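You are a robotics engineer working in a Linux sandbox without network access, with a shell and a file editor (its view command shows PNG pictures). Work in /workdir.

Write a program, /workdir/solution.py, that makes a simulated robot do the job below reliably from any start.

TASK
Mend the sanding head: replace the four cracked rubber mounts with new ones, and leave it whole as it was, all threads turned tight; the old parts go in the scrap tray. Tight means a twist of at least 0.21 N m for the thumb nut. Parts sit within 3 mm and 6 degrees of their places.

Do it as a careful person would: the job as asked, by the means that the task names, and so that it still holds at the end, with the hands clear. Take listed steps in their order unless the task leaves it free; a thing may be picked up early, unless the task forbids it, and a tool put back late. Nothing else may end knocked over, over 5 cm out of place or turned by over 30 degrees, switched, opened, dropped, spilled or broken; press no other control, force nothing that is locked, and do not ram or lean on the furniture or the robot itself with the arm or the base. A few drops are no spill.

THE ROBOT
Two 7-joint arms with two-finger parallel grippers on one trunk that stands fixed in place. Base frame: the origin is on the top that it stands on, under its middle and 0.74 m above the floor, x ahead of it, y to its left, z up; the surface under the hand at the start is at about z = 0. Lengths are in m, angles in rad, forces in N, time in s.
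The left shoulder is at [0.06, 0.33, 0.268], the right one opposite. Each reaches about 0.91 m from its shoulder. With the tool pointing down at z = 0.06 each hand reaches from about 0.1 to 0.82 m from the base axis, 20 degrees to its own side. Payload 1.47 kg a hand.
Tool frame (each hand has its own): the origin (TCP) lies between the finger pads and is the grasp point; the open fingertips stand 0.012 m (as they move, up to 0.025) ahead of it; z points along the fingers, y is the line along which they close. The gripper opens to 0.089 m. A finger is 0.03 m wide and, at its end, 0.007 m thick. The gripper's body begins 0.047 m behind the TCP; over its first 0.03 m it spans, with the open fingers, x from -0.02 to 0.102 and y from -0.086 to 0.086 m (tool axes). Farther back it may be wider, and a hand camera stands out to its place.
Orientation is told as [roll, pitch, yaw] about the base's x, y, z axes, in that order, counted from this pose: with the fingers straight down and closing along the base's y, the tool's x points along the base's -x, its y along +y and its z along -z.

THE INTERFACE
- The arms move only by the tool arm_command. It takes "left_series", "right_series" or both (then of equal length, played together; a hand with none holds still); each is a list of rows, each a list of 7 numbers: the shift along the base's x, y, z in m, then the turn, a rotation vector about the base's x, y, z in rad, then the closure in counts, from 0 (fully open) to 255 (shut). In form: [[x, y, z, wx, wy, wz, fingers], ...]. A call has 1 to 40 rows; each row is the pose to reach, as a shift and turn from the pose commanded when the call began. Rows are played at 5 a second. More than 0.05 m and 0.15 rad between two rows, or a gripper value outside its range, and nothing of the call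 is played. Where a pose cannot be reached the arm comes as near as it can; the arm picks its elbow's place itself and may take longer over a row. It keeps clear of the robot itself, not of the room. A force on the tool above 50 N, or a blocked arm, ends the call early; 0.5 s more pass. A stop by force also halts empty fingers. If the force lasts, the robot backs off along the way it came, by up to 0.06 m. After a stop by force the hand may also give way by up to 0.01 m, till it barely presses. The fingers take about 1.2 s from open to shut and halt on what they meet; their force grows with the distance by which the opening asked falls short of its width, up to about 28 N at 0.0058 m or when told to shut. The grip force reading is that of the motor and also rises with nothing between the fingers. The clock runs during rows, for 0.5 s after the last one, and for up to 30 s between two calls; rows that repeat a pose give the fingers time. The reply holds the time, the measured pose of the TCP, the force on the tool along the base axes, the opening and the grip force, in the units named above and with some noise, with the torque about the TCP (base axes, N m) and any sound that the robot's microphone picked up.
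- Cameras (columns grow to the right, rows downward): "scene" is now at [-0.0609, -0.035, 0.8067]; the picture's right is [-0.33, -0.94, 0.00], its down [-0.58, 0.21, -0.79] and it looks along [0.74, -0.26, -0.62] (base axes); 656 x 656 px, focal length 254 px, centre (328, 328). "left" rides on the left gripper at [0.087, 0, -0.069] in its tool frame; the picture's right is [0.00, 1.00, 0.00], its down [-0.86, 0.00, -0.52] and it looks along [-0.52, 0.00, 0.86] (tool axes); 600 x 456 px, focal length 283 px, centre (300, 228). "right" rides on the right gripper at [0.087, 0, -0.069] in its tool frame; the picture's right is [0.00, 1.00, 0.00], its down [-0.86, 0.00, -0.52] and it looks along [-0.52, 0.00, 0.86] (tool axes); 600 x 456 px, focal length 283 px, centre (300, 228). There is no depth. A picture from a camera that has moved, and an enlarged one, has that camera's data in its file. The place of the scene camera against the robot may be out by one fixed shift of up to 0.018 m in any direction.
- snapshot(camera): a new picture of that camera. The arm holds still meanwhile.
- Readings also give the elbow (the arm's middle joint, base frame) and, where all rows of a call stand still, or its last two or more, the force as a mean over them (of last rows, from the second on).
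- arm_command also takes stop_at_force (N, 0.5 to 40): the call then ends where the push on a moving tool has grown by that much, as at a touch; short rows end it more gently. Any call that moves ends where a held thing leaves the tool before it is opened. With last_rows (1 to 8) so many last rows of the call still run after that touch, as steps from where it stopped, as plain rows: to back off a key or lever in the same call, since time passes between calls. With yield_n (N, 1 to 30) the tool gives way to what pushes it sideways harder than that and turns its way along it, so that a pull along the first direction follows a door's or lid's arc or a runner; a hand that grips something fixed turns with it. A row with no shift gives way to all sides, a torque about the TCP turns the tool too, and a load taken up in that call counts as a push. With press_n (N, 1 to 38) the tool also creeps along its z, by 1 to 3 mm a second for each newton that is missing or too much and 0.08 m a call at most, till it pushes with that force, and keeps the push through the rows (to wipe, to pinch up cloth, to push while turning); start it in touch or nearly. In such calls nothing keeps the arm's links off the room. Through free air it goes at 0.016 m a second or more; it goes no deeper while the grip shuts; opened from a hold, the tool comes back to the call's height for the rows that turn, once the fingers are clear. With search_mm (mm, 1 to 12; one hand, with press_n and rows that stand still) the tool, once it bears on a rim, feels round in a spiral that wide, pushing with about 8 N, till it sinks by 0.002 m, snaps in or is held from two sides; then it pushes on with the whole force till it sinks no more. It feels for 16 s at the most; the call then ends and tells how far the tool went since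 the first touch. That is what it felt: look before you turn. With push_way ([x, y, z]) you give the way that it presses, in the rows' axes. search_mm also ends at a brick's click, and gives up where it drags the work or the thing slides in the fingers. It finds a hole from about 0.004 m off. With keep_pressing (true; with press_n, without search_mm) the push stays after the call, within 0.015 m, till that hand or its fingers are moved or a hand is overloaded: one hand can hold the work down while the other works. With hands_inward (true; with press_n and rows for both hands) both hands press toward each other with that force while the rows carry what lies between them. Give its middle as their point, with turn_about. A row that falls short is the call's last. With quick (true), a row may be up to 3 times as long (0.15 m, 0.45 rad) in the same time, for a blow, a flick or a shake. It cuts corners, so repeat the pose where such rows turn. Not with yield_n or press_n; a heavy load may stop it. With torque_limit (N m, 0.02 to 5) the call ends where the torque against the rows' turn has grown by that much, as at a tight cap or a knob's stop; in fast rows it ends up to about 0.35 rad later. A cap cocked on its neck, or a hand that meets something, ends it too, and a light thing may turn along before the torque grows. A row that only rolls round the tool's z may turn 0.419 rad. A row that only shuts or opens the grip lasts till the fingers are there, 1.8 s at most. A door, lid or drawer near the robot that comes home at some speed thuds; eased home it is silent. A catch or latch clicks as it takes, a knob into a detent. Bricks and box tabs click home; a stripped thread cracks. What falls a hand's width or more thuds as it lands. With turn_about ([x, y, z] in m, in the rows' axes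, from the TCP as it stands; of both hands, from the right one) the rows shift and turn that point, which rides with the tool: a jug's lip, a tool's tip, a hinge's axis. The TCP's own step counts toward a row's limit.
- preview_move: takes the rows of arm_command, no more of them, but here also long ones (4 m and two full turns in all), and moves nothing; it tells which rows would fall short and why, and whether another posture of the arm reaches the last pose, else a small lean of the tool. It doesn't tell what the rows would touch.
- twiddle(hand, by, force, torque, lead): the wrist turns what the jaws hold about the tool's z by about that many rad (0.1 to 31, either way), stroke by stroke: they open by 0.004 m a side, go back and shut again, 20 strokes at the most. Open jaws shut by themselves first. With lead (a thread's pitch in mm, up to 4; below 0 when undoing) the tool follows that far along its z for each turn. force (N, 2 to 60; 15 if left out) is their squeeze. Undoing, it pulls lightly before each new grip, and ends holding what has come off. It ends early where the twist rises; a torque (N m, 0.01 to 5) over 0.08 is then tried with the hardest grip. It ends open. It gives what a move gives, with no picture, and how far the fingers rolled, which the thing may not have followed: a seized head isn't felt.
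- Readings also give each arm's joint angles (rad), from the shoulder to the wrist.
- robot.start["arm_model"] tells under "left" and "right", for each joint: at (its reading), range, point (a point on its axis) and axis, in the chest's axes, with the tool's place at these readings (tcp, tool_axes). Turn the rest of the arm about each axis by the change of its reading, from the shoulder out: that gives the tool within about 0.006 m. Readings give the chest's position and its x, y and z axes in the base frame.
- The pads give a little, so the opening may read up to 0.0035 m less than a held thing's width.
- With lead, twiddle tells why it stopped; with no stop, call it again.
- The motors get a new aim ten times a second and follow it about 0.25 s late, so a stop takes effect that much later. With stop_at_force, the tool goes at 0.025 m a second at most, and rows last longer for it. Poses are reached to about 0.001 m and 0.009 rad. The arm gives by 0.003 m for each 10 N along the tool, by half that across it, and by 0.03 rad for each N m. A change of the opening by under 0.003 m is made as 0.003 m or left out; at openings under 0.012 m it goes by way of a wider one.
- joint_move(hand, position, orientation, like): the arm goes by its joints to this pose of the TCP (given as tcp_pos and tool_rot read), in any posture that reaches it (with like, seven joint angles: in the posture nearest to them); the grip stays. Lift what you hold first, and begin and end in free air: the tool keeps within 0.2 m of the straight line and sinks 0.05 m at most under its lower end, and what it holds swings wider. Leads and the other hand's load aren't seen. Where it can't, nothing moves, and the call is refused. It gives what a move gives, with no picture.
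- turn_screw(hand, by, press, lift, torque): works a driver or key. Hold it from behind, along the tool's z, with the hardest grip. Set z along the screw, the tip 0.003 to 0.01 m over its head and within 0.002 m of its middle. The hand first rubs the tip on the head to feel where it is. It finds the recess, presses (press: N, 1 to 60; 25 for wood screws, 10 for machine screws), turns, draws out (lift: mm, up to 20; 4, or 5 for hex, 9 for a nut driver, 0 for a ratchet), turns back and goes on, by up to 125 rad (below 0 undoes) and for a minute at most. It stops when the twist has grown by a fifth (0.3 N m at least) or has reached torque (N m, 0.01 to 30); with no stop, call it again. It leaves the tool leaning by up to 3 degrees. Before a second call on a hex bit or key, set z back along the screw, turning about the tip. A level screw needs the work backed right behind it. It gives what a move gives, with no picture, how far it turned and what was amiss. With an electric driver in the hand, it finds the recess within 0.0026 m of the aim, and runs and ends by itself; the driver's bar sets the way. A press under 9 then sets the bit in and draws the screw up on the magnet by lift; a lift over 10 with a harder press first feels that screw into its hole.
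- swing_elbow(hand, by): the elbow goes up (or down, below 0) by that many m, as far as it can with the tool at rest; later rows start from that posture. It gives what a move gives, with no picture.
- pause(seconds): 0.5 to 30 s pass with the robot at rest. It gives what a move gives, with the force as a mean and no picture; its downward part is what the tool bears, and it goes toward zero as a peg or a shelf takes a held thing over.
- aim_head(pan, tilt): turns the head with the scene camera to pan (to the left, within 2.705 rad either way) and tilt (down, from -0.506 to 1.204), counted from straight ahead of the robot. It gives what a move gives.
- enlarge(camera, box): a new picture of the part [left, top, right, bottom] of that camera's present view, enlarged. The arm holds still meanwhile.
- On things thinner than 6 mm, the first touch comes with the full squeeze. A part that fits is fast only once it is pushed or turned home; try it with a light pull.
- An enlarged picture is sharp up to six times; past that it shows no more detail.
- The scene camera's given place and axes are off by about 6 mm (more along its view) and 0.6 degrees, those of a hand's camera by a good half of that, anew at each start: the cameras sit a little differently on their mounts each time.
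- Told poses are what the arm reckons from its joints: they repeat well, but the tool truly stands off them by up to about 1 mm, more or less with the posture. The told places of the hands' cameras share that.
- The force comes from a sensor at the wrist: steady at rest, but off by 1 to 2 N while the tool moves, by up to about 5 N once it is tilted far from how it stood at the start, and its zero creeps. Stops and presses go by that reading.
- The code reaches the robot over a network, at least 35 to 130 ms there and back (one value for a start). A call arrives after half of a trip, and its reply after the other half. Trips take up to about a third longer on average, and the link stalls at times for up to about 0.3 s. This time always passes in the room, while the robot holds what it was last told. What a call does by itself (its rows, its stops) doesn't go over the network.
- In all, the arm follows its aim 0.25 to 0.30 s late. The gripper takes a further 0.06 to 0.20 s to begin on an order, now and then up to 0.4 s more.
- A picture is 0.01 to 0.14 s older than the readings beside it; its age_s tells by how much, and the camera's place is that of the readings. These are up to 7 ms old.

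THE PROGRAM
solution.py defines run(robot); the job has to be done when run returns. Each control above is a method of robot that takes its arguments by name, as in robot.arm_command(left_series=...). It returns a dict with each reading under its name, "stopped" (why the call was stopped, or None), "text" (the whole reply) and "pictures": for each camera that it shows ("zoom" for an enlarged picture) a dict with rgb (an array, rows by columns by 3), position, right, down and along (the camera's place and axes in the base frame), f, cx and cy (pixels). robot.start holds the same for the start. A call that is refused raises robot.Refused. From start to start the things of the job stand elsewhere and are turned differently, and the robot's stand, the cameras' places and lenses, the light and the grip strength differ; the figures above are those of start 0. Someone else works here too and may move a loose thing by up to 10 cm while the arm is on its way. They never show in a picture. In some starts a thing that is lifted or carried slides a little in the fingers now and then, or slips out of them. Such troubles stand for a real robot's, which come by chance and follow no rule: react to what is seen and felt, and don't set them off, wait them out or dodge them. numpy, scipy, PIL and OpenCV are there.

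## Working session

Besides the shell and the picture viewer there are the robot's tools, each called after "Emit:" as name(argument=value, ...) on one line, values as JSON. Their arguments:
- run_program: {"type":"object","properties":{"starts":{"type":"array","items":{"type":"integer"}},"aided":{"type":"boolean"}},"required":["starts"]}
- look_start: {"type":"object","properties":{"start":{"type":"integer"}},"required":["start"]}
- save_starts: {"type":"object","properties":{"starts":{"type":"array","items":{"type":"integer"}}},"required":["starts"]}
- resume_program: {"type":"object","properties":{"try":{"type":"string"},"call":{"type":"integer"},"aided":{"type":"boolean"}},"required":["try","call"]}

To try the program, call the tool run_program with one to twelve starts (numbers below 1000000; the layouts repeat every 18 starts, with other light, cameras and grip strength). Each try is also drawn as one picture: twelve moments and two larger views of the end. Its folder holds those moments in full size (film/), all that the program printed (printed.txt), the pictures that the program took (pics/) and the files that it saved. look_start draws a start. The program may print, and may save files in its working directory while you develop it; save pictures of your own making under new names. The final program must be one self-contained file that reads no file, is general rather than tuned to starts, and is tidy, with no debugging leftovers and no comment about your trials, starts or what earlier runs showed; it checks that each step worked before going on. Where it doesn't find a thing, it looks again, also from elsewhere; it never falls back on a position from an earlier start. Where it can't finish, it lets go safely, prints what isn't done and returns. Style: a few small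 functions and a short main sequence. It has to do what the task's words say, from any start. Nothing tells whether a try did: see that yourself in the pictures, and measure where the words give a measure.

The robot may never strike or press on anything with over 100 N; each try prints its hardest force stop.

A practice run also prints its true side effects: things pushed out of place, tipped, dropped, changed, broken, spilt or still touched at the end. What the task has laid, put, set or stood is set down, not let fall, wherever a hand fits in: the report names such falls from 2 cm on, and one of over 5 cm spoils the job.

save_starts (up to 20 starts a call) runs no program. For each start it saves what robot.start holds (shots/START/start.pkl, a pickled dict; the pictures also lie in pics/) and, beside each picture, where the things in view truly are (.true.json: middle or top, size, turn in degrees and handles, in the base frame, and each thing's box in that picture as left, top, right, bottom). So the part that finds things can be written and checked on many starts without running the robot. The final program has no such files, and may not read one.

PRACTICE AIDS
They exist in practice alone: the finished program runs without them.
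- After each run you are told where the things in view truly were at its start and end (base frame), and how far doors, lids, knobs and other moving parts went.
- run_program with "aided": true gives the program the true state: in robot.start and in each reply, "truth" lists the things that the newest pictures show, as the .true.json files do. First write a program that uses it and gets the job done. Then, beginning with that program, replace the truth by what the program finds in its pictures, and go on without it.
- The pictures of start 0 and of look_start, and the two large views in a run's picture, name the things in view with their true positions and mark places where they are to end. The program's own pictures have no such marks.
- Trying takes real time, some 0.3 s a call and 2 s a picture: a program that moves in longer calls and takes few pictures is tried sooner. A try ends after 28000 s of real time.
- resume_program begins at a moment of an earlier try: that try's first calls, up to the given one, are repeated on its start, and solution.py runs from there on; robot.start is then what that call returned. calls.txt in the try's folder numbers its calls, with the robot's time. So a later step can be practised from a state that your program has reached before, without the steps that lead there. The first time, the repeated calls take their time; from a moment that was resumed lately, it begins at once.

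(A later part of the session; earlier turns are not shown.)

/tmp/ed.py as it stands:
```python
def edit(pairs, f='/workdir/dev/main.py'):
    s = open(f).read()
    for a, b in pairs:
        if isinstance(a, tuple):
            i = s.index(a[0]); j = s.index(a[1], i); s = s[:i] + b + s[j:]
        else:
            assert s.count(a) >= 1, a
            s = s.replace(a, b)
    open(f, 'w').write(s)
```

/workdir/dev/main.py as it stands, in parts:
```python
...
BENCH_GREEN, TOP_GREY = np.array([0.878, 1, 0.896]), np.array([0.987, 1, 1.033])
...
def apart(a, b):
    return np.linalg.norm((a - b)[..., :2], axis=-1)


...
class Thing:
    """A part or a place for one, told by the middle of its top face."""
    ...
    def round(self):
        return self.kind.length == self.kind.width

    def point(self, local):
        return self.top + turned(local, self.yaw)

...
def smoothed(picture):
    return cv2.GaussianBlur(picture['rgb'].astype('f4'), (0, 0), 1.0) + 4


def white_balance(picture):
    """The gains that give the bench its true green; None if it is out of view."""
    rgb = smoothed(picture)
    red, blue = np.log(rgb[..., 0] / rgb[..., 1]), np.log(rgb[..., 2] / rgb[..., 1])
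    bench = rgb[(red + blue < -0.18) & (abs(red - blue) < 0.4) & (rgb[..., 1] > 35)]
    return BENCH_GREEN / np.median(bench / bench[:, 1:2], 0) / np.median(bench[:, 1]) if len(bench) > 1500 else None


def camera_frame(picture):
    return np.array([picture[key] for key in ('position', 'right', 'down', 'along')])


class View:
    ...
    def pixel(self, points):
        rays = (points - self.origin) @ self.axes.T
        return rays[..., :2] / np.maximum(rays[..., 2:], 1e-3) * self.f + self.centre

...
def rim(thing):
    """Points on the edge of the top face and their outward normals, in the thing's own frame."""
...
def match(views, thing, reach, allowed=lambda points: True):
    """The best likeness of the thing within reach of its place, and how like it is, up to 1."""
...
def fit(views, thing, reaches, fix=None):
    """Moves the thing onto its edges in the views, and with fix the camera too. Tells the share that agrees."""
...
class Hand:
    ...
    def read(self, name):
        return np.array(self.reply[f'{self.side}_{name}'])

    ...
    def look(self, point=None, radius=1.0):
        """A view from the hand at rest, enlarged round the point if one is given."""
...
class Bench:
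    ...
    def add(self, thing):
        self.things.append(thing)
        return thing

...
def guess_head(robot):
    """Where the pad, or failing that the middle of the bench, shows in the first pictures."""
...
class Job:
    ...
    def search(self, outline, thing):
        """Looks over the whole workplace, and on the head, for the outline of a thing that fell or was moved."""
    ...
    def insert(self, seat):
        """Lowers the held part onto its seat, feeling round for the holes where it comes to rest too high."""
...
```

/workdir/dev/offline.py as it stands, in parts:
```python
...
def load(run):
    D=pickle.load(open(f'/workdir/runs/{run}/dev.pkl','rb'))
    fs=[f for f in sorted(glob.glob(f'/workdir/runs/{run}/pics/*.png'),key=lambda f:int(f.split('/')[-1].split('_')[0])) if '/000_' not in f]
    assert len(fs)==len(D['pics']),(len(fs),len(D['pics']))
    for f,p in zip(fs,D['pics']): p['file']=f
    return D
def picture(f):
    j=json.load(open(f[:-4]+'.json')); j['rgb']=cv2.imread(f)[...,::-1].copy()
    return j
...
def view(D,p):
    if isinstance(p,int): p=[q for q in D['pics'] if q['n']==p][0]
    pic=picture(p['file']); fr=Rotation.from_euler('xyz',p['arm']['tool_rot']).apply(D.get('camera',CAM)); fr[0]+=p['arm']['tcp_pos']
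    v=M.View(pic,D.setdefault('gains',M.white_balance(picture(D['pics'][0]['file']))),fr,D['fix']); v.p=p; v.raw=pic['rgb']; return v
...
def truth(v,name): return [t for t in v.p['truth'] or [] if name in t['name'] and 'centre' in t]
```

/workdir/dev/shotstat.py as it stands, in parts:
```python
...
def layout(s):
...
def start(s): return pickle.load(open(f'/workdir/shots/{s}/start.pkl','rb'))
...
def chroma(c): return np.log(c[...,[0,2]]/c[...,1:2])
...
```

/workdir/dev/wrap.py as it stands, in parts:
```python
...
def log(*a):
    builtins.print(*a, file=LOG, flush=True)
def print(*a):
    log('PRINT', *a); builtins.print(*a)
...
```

```bash
cd /workdir; cat dev/ed.py; cat > /tmp/e.py <<'P'
import sys; sys.path.insert(0,'/workdir/dev')
from ed import edit
edit([(('def white_balance','def camera_frame'),'''def white_balance(picture):
    """The gains that give the bench its true green. It is the large area that is a little less red than the greys."""
    rgb = smoothed(picture)[::6, ::6]
    rgb = rgb[(rgb.min(-1) > 25) & (rgb.max(-1) < 255)]
    tints = np.log(rgb[:, ::2] / rgb[:, 1:2])
    offsets = tints - tints[::10, None]
    alike, greys = (abs(offsets) < 0.04).all(-1), (abs(offsets - [0.13, 0.08]) < [0.035, 0.09]).all(-1)
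    bench = rgb[alike[(alike.sum(1) * greys.sum(1)).argmax()]]
    return BENCH_GREEN / np.median(bench / bench[:, 1:2], 0) / np.median(bench[:, 1])


''')],'/workdir/dev/main.py')
P
cp dev/main.py dev/main_v5.py; python3 /tmp/e.py; sed -n 84,106p dev/main.py
```

```text
def edit(pairs, f='/workdir/dev/main.py'):
    s = open(f).read()
    for a, b in pairs:
        if isinstance(a, tuple):
            i = s.index(a[0]); j = s.index(a[1], i); s = s[:i] + b + s[j:]
        else:
            assert s.count(a) >= 1, a
            s = s.replace(a, b)
    open(f, 'w').write(s)

    def local(self, points):
        return turned(points - self.top, -self.yaw)

    def covers(self, points, margin=0.0):
        return (abs(self.local(points)[..., :2]) < np.array([self.kind.length, self.kind.width]) / 2 + margin).all(-1)

    def move_to(self, place):
        self.top, self.yaw, self.loose = place.top.copy(), place.yaw, place.loose


# ---------------------------------------------------------------- seeing

def smoothed(picture):
    return cv2.GaussianBlur(picture['rgb'].astype('f4'), (0, 0), 1.0) + 4


def white_balance(picture):
    """The gains that give the bench its true green. It is the large area that is a little less red than the greys."""
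    rgb = smoothed(picture)[::6, ::6]
    rgb = rgb[(rgb.min(-1) > 25) & (rgb.max(-1) < 255)]
    tints = np.log(rgb[:, ::2] / rgb[:, 1:2])
    offsets = tints - tints[::10, None]
```

```bash
cd /workdir; cat > dev/t_wb.py <<'P'
import sys,time; sys.path.insert(0,'/workdir/dev')
from shotstat import *
import offline as O, os
from multiprocessing import Pool
def distort(p,g):
    return dict(p,rgb=np.clip(p['rgb']*g,0,255).astype('u1'))
def one(job):
    name,p,ref=job; rng=np.random.default_rng(abs(hash(name))%1000); out=[]
    for k in range(4):
        g=np.ones(3) if k==0 else np.exp(rng.normal(0,[.08,.02,.08]))*np.exp(rng.uniform(-.3,.3))
        w=M.white_balance(distort(p,g))
        out.append((name,k,*(chroma(ref*g*w)-chroma(M.BENCH_GREEN)),(ref*g*w)[1]) if w is not None else (name,k,9,9,0))
    return out
jobs=[]
R=pickle.load(open('/tmp/shotstat.pkl','rb'))
for (s,c),r in R.items():
    if not(c=='left' and s%18 in(1,14,15)): jobs.append((f'{s}{c}',start(s)['pictures'][c],r['bench']))
seen=set()
for d in sorted(glob.glob('runs/0[12]*/dev.pkl'))[::-1]:
    run=d.split('/')[1]
    if run[4:] in seen: continue
    try: D=O.load(run)
    except Exception: continue
    if D.get('head') is None or D.get('gains') is None: continue
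    seen.add(run[4:]); p=O.picture(D['pics'][0]['file']); jobs.append((run,p,M.BENCH_GREEN/D['gains']))
t=time.time(); res=[r for o in Pool(4).map(one,jobs) for r in o]; print(len(jobs),len(seen),time.time()-t)
E=np.array([r[2:] for r in res]); print(np.percentile(E,[0,1,10,50,90,99,100],axis=0).T)
print([(r[0],r[1],np.round(r[2:],2).tolist()) for r in res if max(abs(r[2]),abs(r[3]))>.035])
P
nproc; python3 dev/t_wb.py
```

```text
2
257 42 108.93476223945618
[[-0.02 -0.01 -0.    0.01  0.02  0.04  0.05]
 [-0.03 -0.02 -0.01  0.    0.01  0.02  0.03]
 [ 0.89  0.92  0.98  1.01  1.11  1.39  1.45]]
[('117left', 0, [0.04, 0.02, 1.39]), ('117left', 1, [0.04, 0.01, 1.4]), ('117left', 2, [0.05, 0.02, 1.4]), ('117left', 3, [0.04, 0.02, 1.37]), ('153left', 0, [0.05, 0.02, 1.41]), ('153left', 1, [0.04, 0.01, 1.4]), ('153left', 2, [0.04, 0.01, 1.4]), ('153left', 3, [0.05, 0.03, 1.42]), ('171left', 0, [0.04, 0.02, 1.32]), ('171left', 1, [0.04, 0.02, 1.35]), ('171left', 2, [0.05, 0.02, 1.34]), ('171left', 3, [0.04, 0.02, 1.33]), ('189left', 1, [0.04, -0.01, 1.05])]
```

```bash
cd /workdir; cat > /tmp/e.py <<'P'
import sys; sys.path.insert(0,'/workdir/dev')
from ed import edit
edit([(('def white_balance','def camera_frame'),'''def white_balance(picture):
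    """The gains that give the bench its true green: it is a large area, a little less red than the greys. Or None."""
    rgb = smoothed(picture)[::7, ::7]
    rgb = rgb[(rgb.min(-1) > 25) & (rgb.max(-1) < 255)]
    tints = np.log(rgb[:, ::2] / rgb[:, 1:2])
    offsets = tints - tints[::10, None]
    alike, greys = (abs(offsets) < 0.04).all(-1), (abs(offsets - [0.13, 0.08]) < [0.035, 0.09]).all(-1)
    best = (alike.sum(1) * greys.sum(1)).argmax()
    if min(alike[best].mean(), greys[best].mean()) < 0.03:
        return None
    bench = rgb[alike[best]]
    return BENCH_GREEN / np.median(bench / bench[:, 1:2], 0) / np.median(bench[:, 1])


'''),
('''        views = [hand.look()]
        head, score''','''        hand.gains = None
        views = [hand.look()]
        head, score''')])
P
python3 /tmp/e.py; cat > dev/t_guess.py <<'P'
import sys,time; sys.path.insert(0,'/workdir/dev')
from shotstat import *
from multiprocessing import Pool
class R: pass
def one(s):
    r=R(); r.start=start(s); g=M.guess_head(r)
    return s,round(float(M.apart(g.top,layout(s)['head'].top)),3),''.join(c[0] for c,p in r.start['pictures'].items() if M.white_balance(p) is None)
res=Pool(2).map(one,range(100,200)); print(np.percentile([r[1] for r in res],[50,90,100])); print([r for r in res if r[1]>.05 or r[2]])
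P
time python3 dev/t_guess.py
```

```text
[0.004 0.014 0.153]
[(100, 0.002, 's'), (101, 0.004, 's'), (102, 0.011, 's'), (103, 0.002, 's'), (104, 0.006, 's'), (105, 0.037, 's'), (106, 0.002, 's'), (108, 0.007, 's'), (109, 0.002, 's'), (110, 0.002, 's'), (111, 0.006, 's'), (113, 0.005, 's'), (114, 0.006, 's'), (116, 0.006, 's'), (117, 0.013, 's'), (118, 0.005, 's'), (119, 0.003, 's'), (120, 0.006, 's'), (121, 0.012, 's'), (122, 0.008, 's'), (123, 0.003, 's'), (124, 0.004, 's'), (125, 0.003, 's'), (126, 0.003, 's'), (127, 0.035, 's'), (128, 0.003, 's'), (129, 0.005, 's'), (130, 0.002, 's'), (131, 0.009, 's'), (132, 0.003, 's'), (133, 0.001, 's'), (134, 0.006, 's'), (135, 0.007, 's'), (136, 0.003, 's'), (137, 0.001, 's'), (138, 0.002, 's'), (139, 0.153, ''), (140, 0.01, 's'), (141, 0.004, 's'), (142, 0.007, 's'), (143, 0.008, 's'), (144, 0.003, 's'), (145, 0.004, 's'), (146, 0.002, 's'), (147, 0.005, 's'), (148, 0.004, 's'), (149, 0.003, 's'), (150, 0.001, 's'), (151, 0.026, 's'), (152, 0.004, 's'), (153, 0.006, 's'), (154, 0.005, 's'), (155, 0.003, 's'), (156, 0.003, 's'), (157, 0.003, 's'), (158, 0.0, 's'), (159, 0.003, 's'), (160, 0.002, 's'), (161, 0.001, 's'), (162, 0.002, 's'), (163, 0.068, ''), (164, 0.004, 's'), (165, 0.008, 's'), (166, 0.006, 's'), (168, 0.01, 's'), (169, 0.008, 's'), (170, 0.004, 's'), (171, 0.002, 's'), (172, 0.007, 's'), (173, 0.003, 's'), (174, 0.003, 's'), (175, 0.002, 's'), (176, 0.026, 's'), (177, 0.008, 's'), (178, 0.004, 's'), (179, 0.005, 's'), (180, 0.004, 's'), (181, 0.006, 's'), (182, 0.027, 's'), (183, 0.006, 's'), (184, 0.006, 's'), (185, 0.006, 's'), (186, 0.019, 's'), (187, 0.005, 's'), (188, 0.002, 's'), (190, 0.048, 's'), (191, 0.002, 's'), (192, 0.01, 's'), (193, 0.007, 's'), (194, 0.074, 's'), (195, 0.009, 's'), (196, 0.004, 's'),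 (198, 0.004, 's'), (199, 0.002, 's')]
real	1m5.446s
user	1m56.493s
sys	0m7.017s
```

```bash
cd /workdir; cat f.sh; source f.sh; f 025_start56 505 530 | cut -c1-420; echo; f 025_start55 247 252 | cut -c1-300;  f 025_start55 316 323 | cut -c1-300
```

```text
f () 
{ 
    awk -v a=$2 -v b=$3 '{ if ($1 ~ /^[0-9]+$/) n=$1; if (n>=a && n<=b) print }' runs/$1/log.txt | sed -E 's/t=[0-9.]+ //; s/ +/ /g' | cut -c1-${4:-210}
}
 505 arm_com p=[0.4954 0.5435 0.1902] r=[-0.001 -0.005 3.14 ] F=[ 0. 0.6 -0.4] w=0.0279 q=[-2.28 -0.72 1.57 1.99 0.76 1.26 -1. ] 
 T thumb nut [0.495, 0.544, 0.169] y32.0 t0
 506 arm_com p=[0.4841 0.4337 0.1902] r=[-0.004 0.002 -2.353] F=[-0.1 0.3 -0.7] w=0.0279 q=[-1.91 -0.94 1.35 2.15 0.92 1.4 -0.15] 
 T thumb nut [0.484, 0.434, 0.169] y77.0 t0
 507 arm_com p=[0.4835 0.4348 0.1681] r=[-0.002 0. -2.354] F=[ 0. 0.4 -0.4] w=0.0279 q=[-1.92 -0.94 1.4 2.18 0.96 1.35 -0.16] 
 T thumb nut [0.483, 0.435, 0.147] y77.0 t0
 508 arm_com p=[0.4849 0.4348 0.1544] r=[-0.002 0. -2.354] F=[0. 0.3 0.4] w=0.0279 q=[-1.93 -0.96 1.43 2.2 0.98 1.32 -0.17] {'stop_at_force': 4} ["stopped in row 7 (left hand): the force on the tool changed by 
 T thumb nut [0.484, 0.435, 0.133] y78.0 t0
 509 arm_com p=[0.4849 0.4348 0.1544] r=[-0.002 0. -2.354] F=[0. 0.2 0.5] w=0.0279 q=[-1.93 -0.95 1.43 2.2 0.98 1.32 -0.17] {'stop_at_force': 4} ["stopped in row 2 (left hand): the force on the tool changed by 
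 510 arm_com p=[0.4849 0.434 0.1543] r=[ 0.002 0.002 -0.611] F=[0.1 0.6 0. ] w=0.0279 q=[-1.99 -1.23 1.35 2.17 1.16 1.55 1.47] 
 T thumb nut [0.484, 0.435, 0.133] y80.0 t0
 511 twiddle p=[0.4839 0.4347 0.1534] r=[ 0.012 0.002 -0.52 ] F=[-1.2 -1.7 0. ] w=0.0273 q=[-1.64 1.2 1.79 2.19 -1.16 1.53 -3.08] {'by': 25, 'lead': 1.25, 'torque': 0.3} ['the left forearm leant on something, u
 T thumb nut [0.484, 0.435, 0.132] y107.0 t0
 512 arm_com p=[0.4815 0.4376 0.1554] r=[ 0.03 0.012 -0.517] F=[-4.8 -8.3 2.4] w=0.0307 q=[-1.64 1.22 1.8 2.19 -1.18 1.56 -3.07] {'stop_at_force': 6} ['the left forearm leant on something, up to 57 N', 'stopped
 T thumb nut [0.484, 0.435, 0.132] y103.0 t0
 513 arm_com p=[0.4815 0.4375 0.153 ] r=[ 0.007 -0.002 2.49 ] F=[-3.1 -1.2 -1.4] w=0.0279 q=[-1.75 0.72 1.66 2.22 -0.79 1.15 -0.31] ['the left forearm leant on something, up to 30 N']
 T thumb nut [0.484, 0.435, 0.133] y-112.0 t0
 514 arm_com p=[0.4845 0.4366 0.1548] r=[ 0. -0.002 -2.157] F=[ 2.4 -4.1 -0.6] w=0.0285 q=[-1.82 0.3 1.62 2.26 -0.37 0.93 1.02] 
 T thumb nut [0.484, 0.435, 0.133] y-18.0 t0
 515 twiddle p=[0.484 0.4349 0.1512] r=[ 0.002 -0.007 -0.241] F=[-0.4 0.3 0.1] w=0.0412 q=[-1.69 0.99 1.72 2.21 -1.02 1.34 -2.89] {'by': 25, 'lead': 1.25, 'torque': 0.3} ['fingers rolled: 20.071', 'strokes: 7']
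 T thumb nut [0.484, 0.435, 0.129] y-88.0 t0
 516 arm_com p=[0.4841 0.4351 0.149 ] r=[-0.006 -0.002 -0.243] F=[-0.2 0.1 -0.1] w=0.0412 q=[-1.69 0.99 1.71 2.2 -1.01 1.34 -2.89] {'stop_at_force': 6} 
 517 arm_com p=[0.4844 0.4356 0.1488] r=[0.002 0. 2.831] F=[-0.5 -0.1 0.2] w=0.0412 q=[-1.79 0.28 1.59 2.27 -0.36 0.91 -0.28] 
 518 arm_com p=[0.4843 0.4354 0.1487] r=[ 0. 0.001 -2.063] F=[-0.3 0. 0.1] w=0.0412 q=[-1.95 0.02 1.71 2.29 -0.04 0.86 0.86] 
 519 twiddle p=[0.4842 0.4351 0.146 ] r=[-0.002 -0.004 1.293] F=[-0.5 0.3 0.1] w=0.0425 q=[-1.74 0.67 1.63 2.24 -0.78 1.1 -1.52] {'by': 25, 'lead': 1.25, 'torque': 0.3} ['fingers rolled: 16.04', 'strokes: 7', '
 T thumb nut [0.484, 0.435, 0.126] y60.0 t0
release nut dz -0.5
 520 arm_com p=[0.4842 0.4351 0.146 ] r=[-0.002 -0.004 1.293] F=[-0.5 0.2 0.2] w=0.0425 q=[-1.74 0.67 1.63 2.24 -0.78 1.1 -1.52] 
 521 arm_com p=[0.4836 0.4349 0.1757] r=[0.002 0.004 1.292] F=[-0.4 0.3 0. ] w=0.0425 q=[-1.78 0.67 1.72 2.2 -0.73 1.18 -1.54] 
 522 arm_com p=[0.4837 0.4348 0.1768] r=[0.002 0.004 1.292] F=[-0.6 0.5 0.2] w=0.0425 q=[-1.78 0.67 1.72 2.2 -0.73 1.18 -1.54] 
 523 arm_com p=[0.4837 0.4348 0.1767] r=[0.002 0.004 1.292] F=[-0.5 0.4 0.2] w=0.0 q=[-1.78 0.67 1.72 2.2 -0.73 1.18 -1.54] 
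 524 arm_com p=[0.484 0.4354 0.1901] r=[0.002 0.004 1.294] F=[-0.5 0.5 0.1] w=0.0 q=[-1.8 0.67 1.75 2.18 -0.71 1.21 -1.55] 
 525 arm_com p=[0.484 0.4352 0.2306] r=[-0.005 -0.003 1.292] F=[-0.5 0.2 0. ] w=0.0 q=[-1.84 0.67 1.85 2.12 -0.67 1.3 -1.56] 
 526 swing_e p=[0.4841 0.4347 0.2301] r=[-0.003 -0.003 1.292] F=[-0.3 0.1 0.2] w=0.0 q=[-2.46 0.18 2.27 2.15 -0.15 1.1 -1.97] {'by': 0.1} ['left hand out of reach, approached as far as the arm can: row 1']
 527 joint_m p=[0.484 0.4343 0.2306] r=[ 0.002 -0.002 1.29 ] F=[-0.6 0.2 0.3] w=0.0 q=[-1.59 -0.38 1.23 2.14 0.38 1.16 -2.4 ] 
 528 swing_e p=[0.4838 0.4347 0.2304] r=[ 0.002 -0.002 1.291] F=[-0.4 0.3 0. ] w=0.0 q=[-1.76 -0.61 1.29 2.12 0.61 1.28 -2.58] {'by': -0.03} 
 529 arm_com p=[0.4773 0.4272 0.21 ] r=[-0.005 -0.005 2.609] F=[-0.4 0.4 0.3] w=0.0 q=[-1.86 -0.94 1.28 2.15 0.89 1.44 -1.45] 
 530 arm_com p=[0.4694 0.4195 0.1894] r=[-0.003 0. -2.349] F=[-0.4 0.5 0.1] w=0.0 q=[-1.92 -1.2 1.25 2.19 1.08 1.6 -0.24] 

 247 swing_e p=[0.3892 0.3162 0.19 ] r=[-0.002 0. 2.475] F=[0. 0. 0.3] w=0.0416 q=[-1.24 -1.02 1.05 2.5 0.85 1.4 -1.36] {'by': 0.061} 
 248 arm_com p=[0.3467 0.2806 0.1903] r=[-0.002 0.005 -2.241] F=[0.2 0. 0.2] w=0.0416 q=[-1.25 -1.44 1. 2.58 1.01 1.75 0.13] 
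 249 pause p=[0.3469 0.2806 0.1903] r=[-0.002 0.003 -2.244] F=[0.1 0.1 0.2] w=0.0416 q=[-1.25 -1.44 1. 2.57 1.01 1.75 0.13] 
 250 enlarge
spot new mount score 0.64 share 1.00 err [-0.6 -0.4] yaw -0.0 tilt 0 moved 6.7
 251 swing_e p=[0.3469 0.2806 0.1903] r=[-0.002 0.003 -2.244] F=[ 0. -0.2 0.4] w=0.0416 q=[-1.18 -1.34 0.99 2.59 0.96 1.66 0.18] {'by': 0.11620000000000003} ['left hand out of reach, approached as far as the ar
 252 arm_com p=[0.3955 0.3445 0.1898] r=[ 0.005 -0.002 -2.244] F=[ 0. -0.4 0.4] w=0.0416 q=[-1.45 -1.16 1.09 2.47 0.95 1.53 0.03] 
 316 arm_com p=[0.38 0.3286 0.1901] r=[-0.001 -0.004 2.478] F=[0.2 0.3 0.2] w=0.0 q=[-1.31 -1.12 1.04 2.52 0.89 1.48 -1.44] 
 317 swing_e p=[0.3798 0.3287 0.19 ] r=[ 0.002 -0.005 2.475] F=[-0.2 0.3 0.6] w=0.0 q=[-1.24 -1.02 1.02 2.53 0.83 1.4 -1.39] {'by': 0.031000000000000028} 
 318 arm_com p=[0.3287 0.3046 0.1899] r=[-0.002 0.002 -2.243] F=[-0.1 0.3 0.4] w=0.0 q=[-1.27 -1.47 0.95 2.63 0.97 1.76 0.05] 
 319 pause p=[0.3288 0.3047 0.19 ] r=[-0.002 0.002 -2.241] F=[-0.1 0.3 0.4] w=0.0 q=[-1.27 -1.47 0.95 2.63 0.97 1.76 0.05] 
 320 enlarge
spot new mount score 0.52 share 0.88 err [-0.3 0.4] yaw -0.0 tilt 0 moved 8.6
 321 swing_e p=[0.3288 0.3046 0.19 ] r=[-0.002 0.002 -2.241] F=[-0.2 0.2 0.4] w=0.0 q=[-1.19 -1.37 0.94 2.65 0.92 1.66 0.11] {'by': 0.121} ['left hand out of reach, approached as far as the arm can: row 1']
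 322 arm_com p=[0.361 0.3725 0.19 ] r=[0.002 0.005 2.47 ] F=[-0.2 0.3 0.5] w=0.0 q=[-1.15 -0.87 0.87 2.61 0.67 1.26 -1.4 ] 
 323 arm_com p=[0.3609 0.3725 0.1899] r=[0.002 0.005 2.472] F=[-0.2 0.2 0.4] w=0.0301 q=[-1.15 -0.87 0.87 2.61 0.67 1.26 -1.4 ] 
```

```bash
cd /workdir; python3 - <<'P'
import re,glob
for d in sorted(glob.glob('runs/02[015]_*')):
    prev=None; out=[]
    for l in open(d+'/log.txt'):
        m=re.match(r'  (\d+) (\w+) t=(\S+) p=\[(.*?)\] r=\[(.*?)\].* q=\[(.*?)\](.*)',l)
        if not m: continue
        q=[float(x) for x in m.group(6).split()]; y=float(m.group(4).split()[1]); yaw=float(m.group(5).split()[2])
        if m.group(2)=='twiddle' and y>0:
            by=re.search(r"'by': (\S+?),",l).group(1); ro=re.search(r'rolled: ([-\d.]+)',l); st=re.search(r'strokes: (\d+)',l)
            out.append(f"{by}: q2 {prev[1]:.1f}>{q[1]:.1f} q7 {prev[6]:.1f}>{q[6]:.1f} n{st and st.group(1)} ro{ro and ro.group(1)[:5]}"+(' LEAN' if 'leant' in l else ''))
        prev=q
    if out: print(d[5:],' | '.join(out))
P
source f.sh; f 025_start56 511 511 900; grep -n "twiddle" runs/025_start56/calls.txt | cut -c1-300
```

```text
020_start21 -25: q2 -0.5>-0.8 q7 0.1>2.9 n7 ro-15.5 | -25: q2 -0.8>-0.0 q7 2.9>2.7 n6 ro-14.8 | -25: q2 -0.0>-0.0 q7 2.7>2.7 n4 ro-9.42
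020_start27 -25: q2 -0.6>-0.9 q7 0.0>2.8 n6 ro-15.5 | -25: q2 -0.8>-0.0 q7 2.8>2.7 n6 ro-14.9 | -25: q2 -0.0>-0.0 q7 2.7>-0.5 n7 ro-10.1 | -25: q2 -0.0>-0.0 q7 -0.5>-1.4 n8 ro-7.54 | 25: q2 1.2>0.1 q7 -0.2>-2.8 n7 ro18.97 | 25: q2 0.0>-0.7 q7 -2.8>-2.2 n6 ro15.76 | 25: q2 -0.7>-0.5 q7 -2.2>-1.5 n3 ro2.967
020_start30 -25: q2 -1.4>-1.0 q7 -0.3>2.8 n6 ro-15.5 | -25: q2 -1.0>-0.8 q7 2.8>2.9 n6 ro-15.7 | -25: q2 -0.8>-0.0 q7 2.9>2.6 n5 ro-11.7
020_start33 -25: q2 -0.0>0.0 q7 0.5>2.9 n6 ro-14.9 | -25: q2 -0.0>-0.0 q7 2.9>2.7 n6 ro-15.5 | -25: q2 -0.0>-0.0 q7 2.7>2.7 n4 ro-9.42
020_start38 -25: q2 -0.5>-0.9 q7 0.1>2.8 n6 ro-15.5 | -25: q2 -0.9>0.1 q7 2.8>2.6 n6 ro-14.7 | -25: q2 0.1>0.1 q7 2.6>2.7 n6 ro-15.7 | 25: q2 -0.5>-0.0 q7 0.1>-2.6 n7 ro18.85 | 25: q2 -0.0>-0.0 q7 -2.6>-2.6 n6 ro15.70 | 25: q2 -0.0>0.0 q7 -2.6>-0.1 n4 ro3.194
020_start43 -25: q2 -1.2>-0.9 q7 -0.3>2.8 n6 ro-15.5 | -25: q2 -0.9>-0.0 q7 2.8>3.0 n6 ro-15.7 | -25: q2 -0.0>-0.0 q7 3.0>1.0 n6 ro-10.4
020_start51 -25: q2 -0.0>-0.0 q7 0.5>2.9 n7 ro-14.9 | -25: q2 -0.0>-0.0 q7 2.9>2.5 n6 ro-15.3 | -25: q2 -0.0>-0.0 q7 2.5>2.7 n5 ro-12.7
021_start21 -25: q2 -0.0>-0.0 q7 -1.2>2.8 n6 ro-16.6 | -25: q2 -0.0>-0.0 q7 -1.6>2.6 n6 ro-16.7 | -25: q2 -0.0>-0.0 q7 -1.6>2.6 n4 ro-10.4 | 25: q2 -0.0>-0.0 q7 1.6>-2.6 n7 ro19.89 | 25: q2 -0.0>0.0 q7 1.6>-2.6 n7 ro19.89 | 25: q2 -0.0>-0.0 q7 1.6>0.2 n3 ro1.955
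021_start30 -25: q2 -0.1>-0.9 q7 -1.3>2.9 n6 ro-17.2 | -25: q2 -0.0>-0.0 q7 -0.9>3.1 n6 ro-16.9 | -25: q2 -0.0>-0.0 q7 -1.6>2.6 n2 ro-4.18 | 25: q2 -1.5>-0.0 q7 1.5>-3.0 n7 ro21.11 | 25: q2 -0.0>-0.0 q7 1.6>0.2 n8 ro16.80
021_start33 -25: q2 0.0>-0.0 q7 -1.6>3.0 n6 ro-14.5 | -25: q2 -0.0>0.0 q7 -1.6>2.6 n6 ro-16.7 | -25: q2 -0.0>-0.0 q7 -1.6>2.6 n4 ro-10.4 | 25: q2 -0.8>-0.0 q7 1.4>-2.5 n7 ro17.12 | 25: q2 -0.0>0.0 q7 1.6>-2.6 n7 ro19.89 | 25: q2 -0.0>-0.0 q7 1.6>1.6 n2 ro0.716
021_start38 -25: q2 -1.0>-0.9 q7 -1.5>2.9 n7 ro-16.9 | -25: q2 -0.0>-0.0 q7 -0.9>2.8 n6 ro-16.2 | -25: q2 -0.0>-0.0 q7 -1.6>2.6 n3 ro-7.33 | 25: q2 -0.8>-0.0 q7 1.4>-2.5 n7 ro20.24 | 25: q2 -0.0>0.0 q7 1.6>0.2 n8 ro17.66
021_start43 -25: q2 -1.0>-1.0 q7 -1.5>2.9 n6 ro-13.8 | -25: q2 -0.0>-0.0 q7 -0.9>2.8 n6 ro-16.2 | -25: q2 -0.0>-0.0 q7 -1.6>2.6 n4 ro-10.4 | 25: q2 -0.8>-0.0 q7 1.4>-2.5 n7 ro20.24 | 25: q2 -0.0>-0.0 q7 1.6>0.3 n8 ro17.75
025_start55 -25: q2 -0.6>-0.9 q7 -1.4>2.8 n6 ro-13.8 | -25: q2 -0.0>-0.0 q7 -0.9>2.8 n6 ro-16.1 | -25: q2 -0.0>-0.0 q7 -1.6>0.9 n7 ro-15.0 | 25: q2 -0.7>-0.0 q7 1.3>-2.6 n7 ro17.12 | 25: q2 -0.0>0.0 q7 1.6>-2.6 n7 ro19.89 | 25: q2 -0.0>-0.0 q7 1.6>1.6 n2 ro0.698
025_start56 -25: q2 -0.6>-0.9 q7 -1.4>2.8 n7 ro-16.9 | -25: q2 -0.0>-0.0 q7 -0.9>2.7 n6 ro-16.1 | -25: q2 -0.0>-0.0 q7 -1.6>2.6 n3 ro-7.33 | 25: q2 -1.2>1.2 q7 1.5>-3.1 n6 ro5.76 LEAN | 25: q2 0.3>1.0 q7 1.0>-2.9 n7 ro20.07 | 25: q2 0.0>0.7 q7 0.9>-1.5 n7 ro16.04
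025_start57 -25: q2 -0.1>-0.8 q7 -1.2>2.8 n7 ro-17.1 | -25: q2 -0.0>-0.0 q7 -0.9>3.0 n6 ro-16.9 | -25: q2 -0.0>-0.0 q7 -1.6>2.6 n3 ro-7.33
025_start60 -25: q2 -0.6>-0.9 q7 -1.4>2.8 n6 ro-13.8 | -25: q2 -0.1>-0.8 q7 -1.0>2.9 n6 ro-16.9 | -25: q2 -0.0>-0.0 q7 -0.9>3.0 n4 ro-10.6 | 25: q2 -0.7>-0.0 q7 1.3>-2.6 n7 ro20.24 | 25: q2 0.0>0.0 q7 1.6>0.5 n8 ro17.66
 511 twiddle p=[0.4839 0.4347 0.1534] r=[ 0.012 0.002 -0.52 ] F=[-1.2 -1.7 0. ] w=0.0273 q=[-1.64 1.2 1.79 2.19 -1.16 1.53 -3.08] {'by': 25, 'lead': 1.25, 'torque': 0.3} ['the left forearm leant on something, up to 22 N', 'stopped: the arm was blocked (forearm on something outside); the commanded pose is now the measured one', 'fingers rolled: 5.76', 'strokes: 6']
 T thumb nut [0.484, 0.435, 0.132] y107.0 t0
76:76 180.9 s twiddle
85:85 262.0 s twiddle
94:94 299.1 s twiddle
511:511 937.5 s twiddle
515:515 1012.2 s twiddle
519:519 1082.5 s twiddle
```

```bash
cd /workdir; python3 - <<'P'
import sys; sys.path.insert(0,'dev')
from offline import *
def pair(run,n,kind=None,name=None):
    D=load(run); p=min(D['pics'],key=lambda p:abs(p['n']-n)); v=view(D,p); im=v.raw[...,::-1].copy()
    if kind:
        t=truth(v,name)[0]; th=M.Thing(kind,[*t['centre'][:2],kind.height],np.radians(t['yaw']))
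        for q in v.pixel(th.point(M.rim(th)[0])): cv2.circle(im,tuple(np.round(q).astype(int)),1,(255,0,0),-1)
        f,s=M.match([v],th,.08); sh=M.fit([v],f,(.006,.002)); print(run,n,s,sh,(f.top-th.top)*1e3)
        for q in v.pixel(f.point(M.rim(f)[0])): cv2.circle(im,tuple(np.round(q).astype(int)),1,(0,255,0),-1)
    return im
M_=np.vstack([np.hstack([pair('025_start54',395,M.PAD,'sanding pad'),pair('025_start60',478,M.PAD,'sanding pad'),pair('025_start54',314,M.PLATE,'pad plate')]),np.hstack([pair('025_start62',32,M.TRAY,'tray'),pair('025_start55',46,M.TRAY,'tray'),pair('025_start56',164)])])
cv2.imwrite('/tmp/m.png',M_)
P
source f.sh; f 025_start59 118 132 260; f 025_start56 156 165 260
```

```text
025_start54 395 0.8173595 0.6458333333333334 [-4.68 -2.3   0.  ]
025_start60 478 0.7995817 0.40625 [-4.57 -4.07  0.  ]
025_start54 314 0.850954 0.8541666666666666 [-0.74  1.36  0.  ]
025_start62 32 0.9749887 1.0 [-0.61 -0.53  0.  ]
025_start55 46 0.9569513 1.0 [-0.39  0.97  0.  ]
 118 arm_com p=[ 0.5621 -0.4456 0.1897] r=[ 0.005 -0.002 0.782] F=[-0.5 0.3 -0.8] w=0.0152 q=[-0.48 0.2 0.27 1.92 -0.06 1.04 2.17] 
 T cracked r [0.562, -0.445, 0.173] y-45.0 t1
 119 arm_com p=[ 0.5955 -0.5227 0.1906] r=[-0.004 0.002 2.241] F=[ 0. 0.5 -0.3] w=0.0152 q=[-0.69 0.39 0.4 1.68 -0.16 1.1 0.66] 
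 T cracked r [0.596, -0.523, 0.174] y39.0 t0
 120 pause p=[ 0.5953 -0.5227 0.1903] r=[-0.004 0.002 2.239] F=[ 0.1 0.3 -0.2] w=0.0152 q=[-0.69 0.39 0.4 1.68 -0.16 1.1 0.66] 
 T cracked r [0.596, -0.523, 0.173] y38.0 t0
 121 enlarge
spot tray score 0.96 share 1.00 err [ 0.2 -1. ] yaw -0.0 tilt 0 moved 0.2
set_down old mount
 122 arm_com p=[ 0.606 -0.5853 0.1899] r=[-0.002 -0.004 0.787] F=[-0.1 0.4 -0.3] w=0.0152 q=[-0.56 0.48 0.15 1.51 -0.07 1.16 1.96] 
 T cracked r [0.606, -0.585, 0.173] y-45.0 t0
 123 arm_com p=[ 0.6055 -0.5849 0.079 ] r=[-0.002 -0.004 0.791] F=[-0.3 0.6 -0.4] w=0.0152 q=[-0.53 0.61 0.12 1.64 -0.08 0.9 1.96] 
 T cracked r [0.605, -0.585, 0.062] y-45.0 t0
 124 arm_com p=[ 0.6061 -0.5852 0.0389] r=[-0.002 -0.002 0.789] F=[0.1 0.5 0.3] w=0.0152 q=[-0.54 0.68 0.13 1.65 -0.11 0.82 1.98] {'stop_at_force': 4} ["stopped in row 16 (right hand): the force on the tool changed by as much as was asked; the commanded pose n
 T cracked r [0.606, -0.585, 0.022] y-45.0 t0
 125 arm_com p=[ 0.6059 -0.5851 0.0389] r=[0. 0. 0.789] F=[-0.6 0.8 0.6] w=0.0152 q=[-0.54 0.68 0.13 1.65 -0.11 0.82 1.98] {'stop_at_force': 4} ["stopped in row 3 (right hand): the force on the tool changed by as much as was asked; the commanded pose now lies 
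release old mount dz -0.1
 126 arm_com p=[ 0.6059 -0.585 0.0387] r=[ 0. -0.002 0.789] F=[ 0.1 1.2 -0.3] w=0.0413 q=[-0.54 0.68 0.13 1.65 -0.11 0.82 1.98] 
 T cracked r [0.607, -0.587, 0.022] y-44.0 t0; scrap tra [0.618, -0.553, 0.015] y-51.0 t0
 127 arm_com p=[ 0.6056 -0.5852 0.0684] r=[0. 0. 0.789] F=[-0.1 0.4 -0.4] w=0.0416 q=[-0.54 0.63 0.13 1.64 -0.09 0.88 1.97] 
 128 arm_com p=[ 0.6058 -0.5856 0.1891] r=[0. 0. 0.787] F=[-0.1 0.4 -0.6] w=0.0416 q=[-0.53 0.48 0.12 1.51 -0.06 1.16 1.95] 
 129 arm_com p=[ 0.5541 -0.5326 0.1899] r=[-0.002 0.007 2.353] F=[ 0.1 0.4 -0.4] w=0.0416 q=[-0.72 0.26 0.37 1.85 -0.11 1.05 0.48] 
 130 pause p=[ 0.554 -0.5332 0.1901] r=[-0.002 0.007 2.35 ] F=[ 0.1 0.3 -0.2] w=0.0416 q=[-0.72 0.26 0.37 1.85 -0.11 1.05 0.48] 
 131 enlarge
scrapped score 0.69
pick old mount
 132 arm_com p=[ 0.4747 -0.358 0.1896] r=[-0.002 0.002 0.783] F=[0. 0.1 0. ] w=0.0416 q=[-0.52 -0.15 0.44 2.3 0.07 0.98 2.23] 
 156 arm_com p=[0.5608 0.5349 0.079 ] r=[-0.002 0.002 -1.836] F=[-0.3 0.5 -0.3] w=0.0152 q=[-2.45 -1.26 1.64 1.83 1.29 1.43 0.19] 
 T cracked r [0.56, 0.535, 0.062] y165.0 t1
 157 arm_com p=[0.5611 0.5348 0.0387] r=[-0.002 0.002 -1.836] F=[-0.2 0.5 0.5] w=0.0152 q=[-2.47 -1.3 1.72 1.84 1.34 1.36 0.18] {'stop_at_force': 4} ["stopped in row 16 (left hand): the force on the tool changed by as much as was asked; the commanded pose now 
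 T cracked r [0.561, 0.535, 0.022] y165.0 t0
 158 arm_com p=[0.561 0.5348 0.0387] r=[-0.002 0.002 -1.836] F=[-0.5 0.4 0.7] w=0.0152 q=[-2.47 -1.3 1.72 1.84 1.34 1.36 0.18] {'stop_at_force': 4} ["stopped in row 3 (left hand): the force on the tool changed by as much as was asked; the commanded pose now li
release old mount dz -0.3
 159 arm_com p=[0.5609 0.5349 0.0385] r=[-0.002 0.002 -1.834] F=[-0.3 0.4 -0.2] w=0.0415 q=[-2.47 -1.3 1.72 1.84 1.34 1.36 0.18] 
 T cracked r [0.547, 0.539, 0.023] y165.0 t4
 160 arm_com p=[0.5603 0.5349 0.0687] r=[ 0.005 -0.003 -1.834] F=[-0.1 0.6 -0.4] w=0.0415 q=[-2.46 -1.25 1.67 1.84 1.3 1.4 0.19] 
 T cracked r [0.547, 0.539, 0.053] y165.0 t3
 161 arm_com p=[0.561 0.535 0.19 ] r=[ 0.005 -0.003 -1.834] F=[-0.2 0.6 -0.3] w=0.0415 q=[-2.46 -1.12 1.48 1.73 1.12 1.58 0.24] 
 T cracked r [0.548, 0.539, 0.174] y165.0 t4
 162 arm_com p=[0.541 0.4638 0.1897] r=[ 0.002 0.005 -1.826] F=[-0.6 0.6 -0.3] w=0.0415 q=[-2.2 -1.15 1.4 1.9 1.12 1.58 0.31] ['heard: thud']
 T cracked r [0.579, 0.568, 0.012] y-54.0 t90
 163 pause p=[0.5414 0.4638 0.1897] r=[ 0. 0.002 -1.827] F=[-0.2 0.5 0. ] w=0.0415 q=[-2.21 -1.15 1.4 1.9 1.12 1.59 0.31] 
 T cracked r [0.578, 0.568, 0.012] y-54.0 t90
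 164 enlarge
RAISE Lost the old mount is not in the tray in scrap
 165 arm_com p=[0.5414 0.4638 0.1896] r=[ 0. 0.002 -1.827] F=[-0.3 0.4 -0.2] w=0.0295 q=[-2.21 -1.15 1.4 1.9 1.12 1.59 0.31] 
SEARCH old mount
```

View /tmp/m.png

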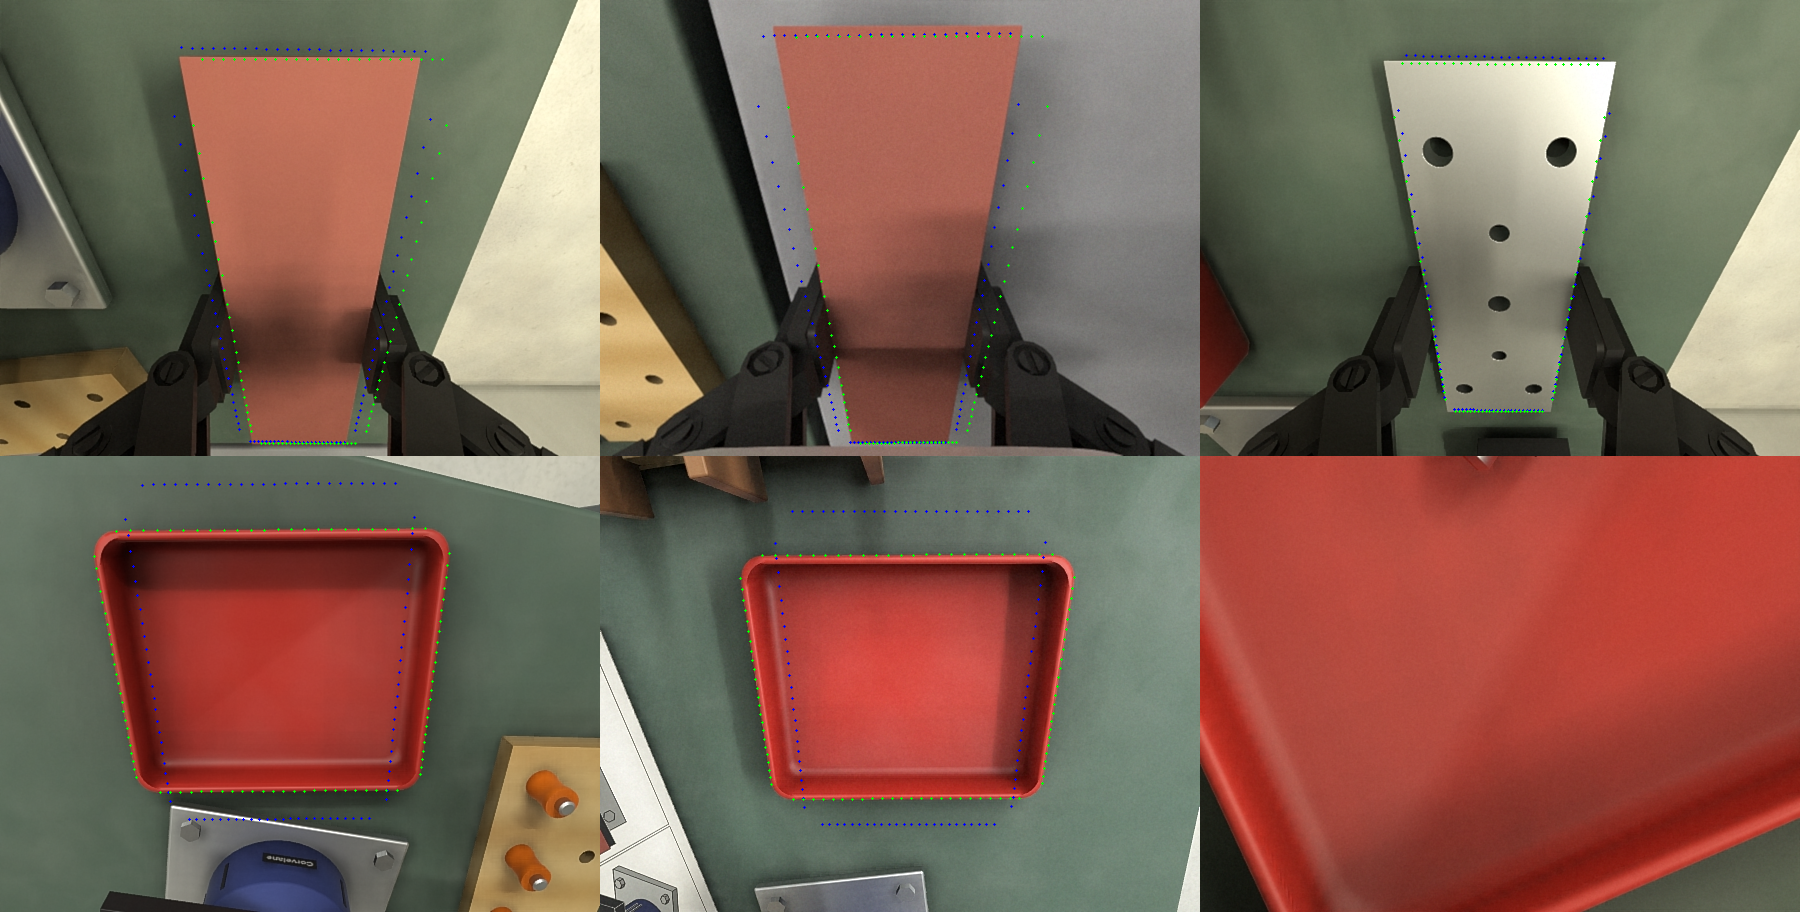

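```bash
cd /workdir; python3 - <<'P'
import re,glob,collections,numpy as np
key={'pad':'sanding p','plate':'pad plate','nut':'thumb nut','washer':'thick was','old':'cracked r','new':'new rubbe','lying':'cracked r'}
cnt=collections.Counter()
for d in sorted(glob.glob('runs/0*/log.txt')):
    L=open(d).read().split('\n')
    for i,l in enumerate(L):
        if not l.startswith('release'): continue
        k=l.split()[1]; seq=[]; n=0
        for m in L[i+1:i+9]:
            mm=re.match(r'  (\d+) (\w+) t=(\S+) p=\[(.*?)\].* w=(\S+)',m)
            if mm: n+=1; cur=mm; p=np.array(mm.group(4).split(),float)
            elif m.startswith('      T') and n and n<=3:
                for x in m[7:].split(';'):
                    if key[k] in x:
                        c=np.array(re.search(r'\[(.*?)\]',x).group(1).split(','),float)
                        if np.linalg.norm(c[:2]-p[:2])<.04: seq.append((n,cur.group(1),cur.group(3),cur.group(5),round(1e3*np.linalg.norm(c[:2]-p[:2])),c[2],x.split()[-1]))
        cnt[k]+=1
        if any(s[4]>5 and s[0]==1 for s in seq) and k not in('pad','plate'): print(d[5:-8],l,seq)
print(cnt)
P
source f.sh; grep -n "release old" runs/021_start34/log.txt
```

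```text
018_start32 release old mount dz 0.3 [(1, '171', '455.7', '0.0296', 8, np.float64(0.022), 't3'), (2, '172', '456.7', '0.0296', 13, np.float64(0.012), 't90')]
020_start53 release old mount dz -0.5 [(1, '144', '423.0', '0.0292', 8, np.float64(0.022), 't2'), (2, '145', '424.2', '0.0296', 6, np.float64(0.05), 't11'), (3, '146', '425.6', '0.0296', 11, np.float64(0.012), 't90')]
021_start31 release old mount dz -0.0 [(1, '200', '490.7', '0.029', 8, np.float64(0.022), 't2'), (2, '201', '492.0', '0.0297', 13, np.float64(0.012), 't90')]
025_start56 release old mount dz -0.3 [(1, '159', '400.5', '0.0415', 14, np.float64(0.023), 't4'), (2, '160', '401.5', '0.0415', 14, np.float64(0.053), 't3'), (3, '161', '402.9', '0.0415', 14, np.float64(0.174), 't4')]
025_start56 release lying mount dz -1.4 [(1, '230', '498.0', '0.0418', 7, np.float64(0.012), 't90')]
025_start56 release old mount dz -0.1 [(1, '274', '562.6', '0.0415', 14, np.float64(0.022), 't6'), (2, '275', '563.6', '0.0415', 7, np.float64(0.012), 't90')]
Counter({'old': 148, 'new': 143, 'pad': 129, 'nut': 77, 'washer': 72, 'plate': 72, 'lying': 1})
161:release old mount dz -0.2
191:release old mount dz -0.1
213:release old mount dz -0.2
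235:release old mount dz -0.1
```

```bash
cd /workdir; sed -n 155,161p runs/025_start56/calls.txt; cat > solution.py <<'P'
import numpy as np
def run(robot):
    def go(dz,w,n=1):
        r=robot.arm_command(left_series=[[0,0,dz*(i+1)/n,0,0,0,255*(1-w/.089)] for i in range(n)]); show(r,f'dz{dz} w{w}')
    def show(r,tag):
        p=np.array(r['left_tcp_pos']); t=min((t for t in r['truth'] if 'cracked' in t['name']),key=lambda t:np.linalg.norm(t['centre']-p))
        print(tag,r['time'],p[2],r['left_width'],t['centre'],t['tilt'])
    go(0,.042); go(.012,.042)
    for i in range(8): show(robot.pause(seconds=1),'pause')
    r=robot.snapshot(camera='left')
P
```

```text
155 393.0 s arm_command
156 394.4 s arm_command
157 398.2 s arm_command
158 399.3 s arm_command
159 400.5 s arm_command
160 401.5 s arm_command
161 402.9 s arm_command
```

Emit:
resume_program(try="025_start56", call=158, aided=true)

```text
start 56: the program crashed; ended at 401 s after 1 calls; force stops 0; side effects: mount old3 is still touched; picture: runs/031_start56/film.png
truly, at the start (base frame, m): new rubber mount middle [0.54, 0.275, 0.028], turned 61.0 degrees; new rubber mount middle [0.501, 0.297, 0.028], turned 61.0 degrees; new rubber mount middle [0.462, 0.319, 0.028], turned 61.0 degrees; new rubber mount middle [0.422, 0.341, 0.028], turned 61.0 degrees; pad plate middle [0.484, 0.435, 0.109], turned 45.0 degrees; sanding pad middle [0.484, 0.435, 0.124], turned 45.0 degrees; scrap tray top [0.588, 0.56, 0.004], turned -82.0 degrees; spares block middle [0.472, 0.291, 0.008], turned 61.0 degrees; leaflet middle [0.287, 0.706, 0.133], turned 38.0 degrees; scrap tray middle [0.588, 0.56, 0.015], turned -82.0 degrees
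truly, at the end (base frame, m): new rubber mount middle [0.54, 0.275, 0.028], turned 61.0 degrees; new rubber mount middle [0.501, 0.297, 0.028], turned 61.0 degrees; new rubber mount middle [0.462, 0.319, 0.028], turned 61.0 degrees; new rubber mount middle [0.422, 0.341, 0.028], turned 61.0 degrees; pad plate middle [0.676, 0.421, 0.005], turned 45.0 degrees; thumb nut middle [0.506, 0.654, 0.006], turned -13.0 degrees; sanding pad middle [0.358, 0.145, 0.017], turned -45.0 degrees; cracked rubber mount middle [0.428, 0.404, 0.092], turned 45.0 degrees; scrap tray top [0.588, 0.56, 0.004], turned -82.0 degrees; scrap tray middle [0.588, 0.56, 0.015], turned -82.0 degrees; panel rack middle [0.7, 0.679, 0.012], turned 45.0 degrees; walnut panel middle [0.753, 0.626, 0.047], turned 45.0 degrees; walnut panel middle [0.647, 0.732, 0.047], turned 45.0 degrees; cross bar middle [0.805, 0.588, 0.015], turned 45.0 degrees; spares block middle [0.472, 0.291, 0.008], turned 61.0 degrees; cross bar middle [0.841, 0.552, 0.015], turned 45.0 degrees
Traceback (most recent call last):
  File "solution.py", line 8, in run
    go(0,.042); go(.012,.042)
    ~~^^^^^^^^
  File "solution.py", line 4, in go
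    r=robot.arm_command(left_series=[[0,0,dz*(i+1)/n,0,0,0,255*(1-w/.089)] for i in range(n)]); show(r,f'dz{dz} w{w}')
                                                                                                ~~~~^^^^^^^^^^^^^^^^^^
  File "solution.py", line 6, in show
    p=np.array(r['left_tcp_pos']); t=min((t for t in r['truth'] if 'cracked' in t['name']),key=lambda t:np.linalg.norm(t['centre']-p))
                                     ~~~^^^^^^^^^^^^^^^^^^^^^^^^^^^^^^^^^^^^^^^^^^^^^^^^^^^^^^^^^^^^^^^^^^^^^^^^^^^^^^^^^^^^^^^^^^^^^^
ValueError: min() iterable argument is empty
```

```bash
cd /workdir; cat > /tmp/stick.py <<'P'
import numpy as np
def run(robot):
    def go(dz,w,n=1,**k):
        r=robot.arm_command(left_series=[[0,0,dz*(i+1)/n,0,0,0,255*(1-w/.089)] for i in range(n)],**k); show(r,f'dz{dz} w{w}')
    def show(r,tag):
        p=np.array(r['left_tcp_pos']); t=min((t for t in r['truth'] if 'cracked' in t['name']),key=lambda t:np.linalg.norm(t['centre']-p),default=dict(centre=0,tilt=0))
        print(tag,r['time'],p[2],r['left_width'],r['left_ft_force'],t['centre'],t['tilt'])
    robot.snapshot(camera='left')
    #STEPS
P
sed 's/#STEPS/go(0,.042); robot.enlarge(camera="left",box=[200,180,400,332]); go(.012,.042); [show(robot.pause(seconds=1),"pause") for i in range(8)]; robot.enlarge(camera="left",box=[200,180,400,332])/' /tmp/stick.py > solution.py
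```

```text
(no output)
```

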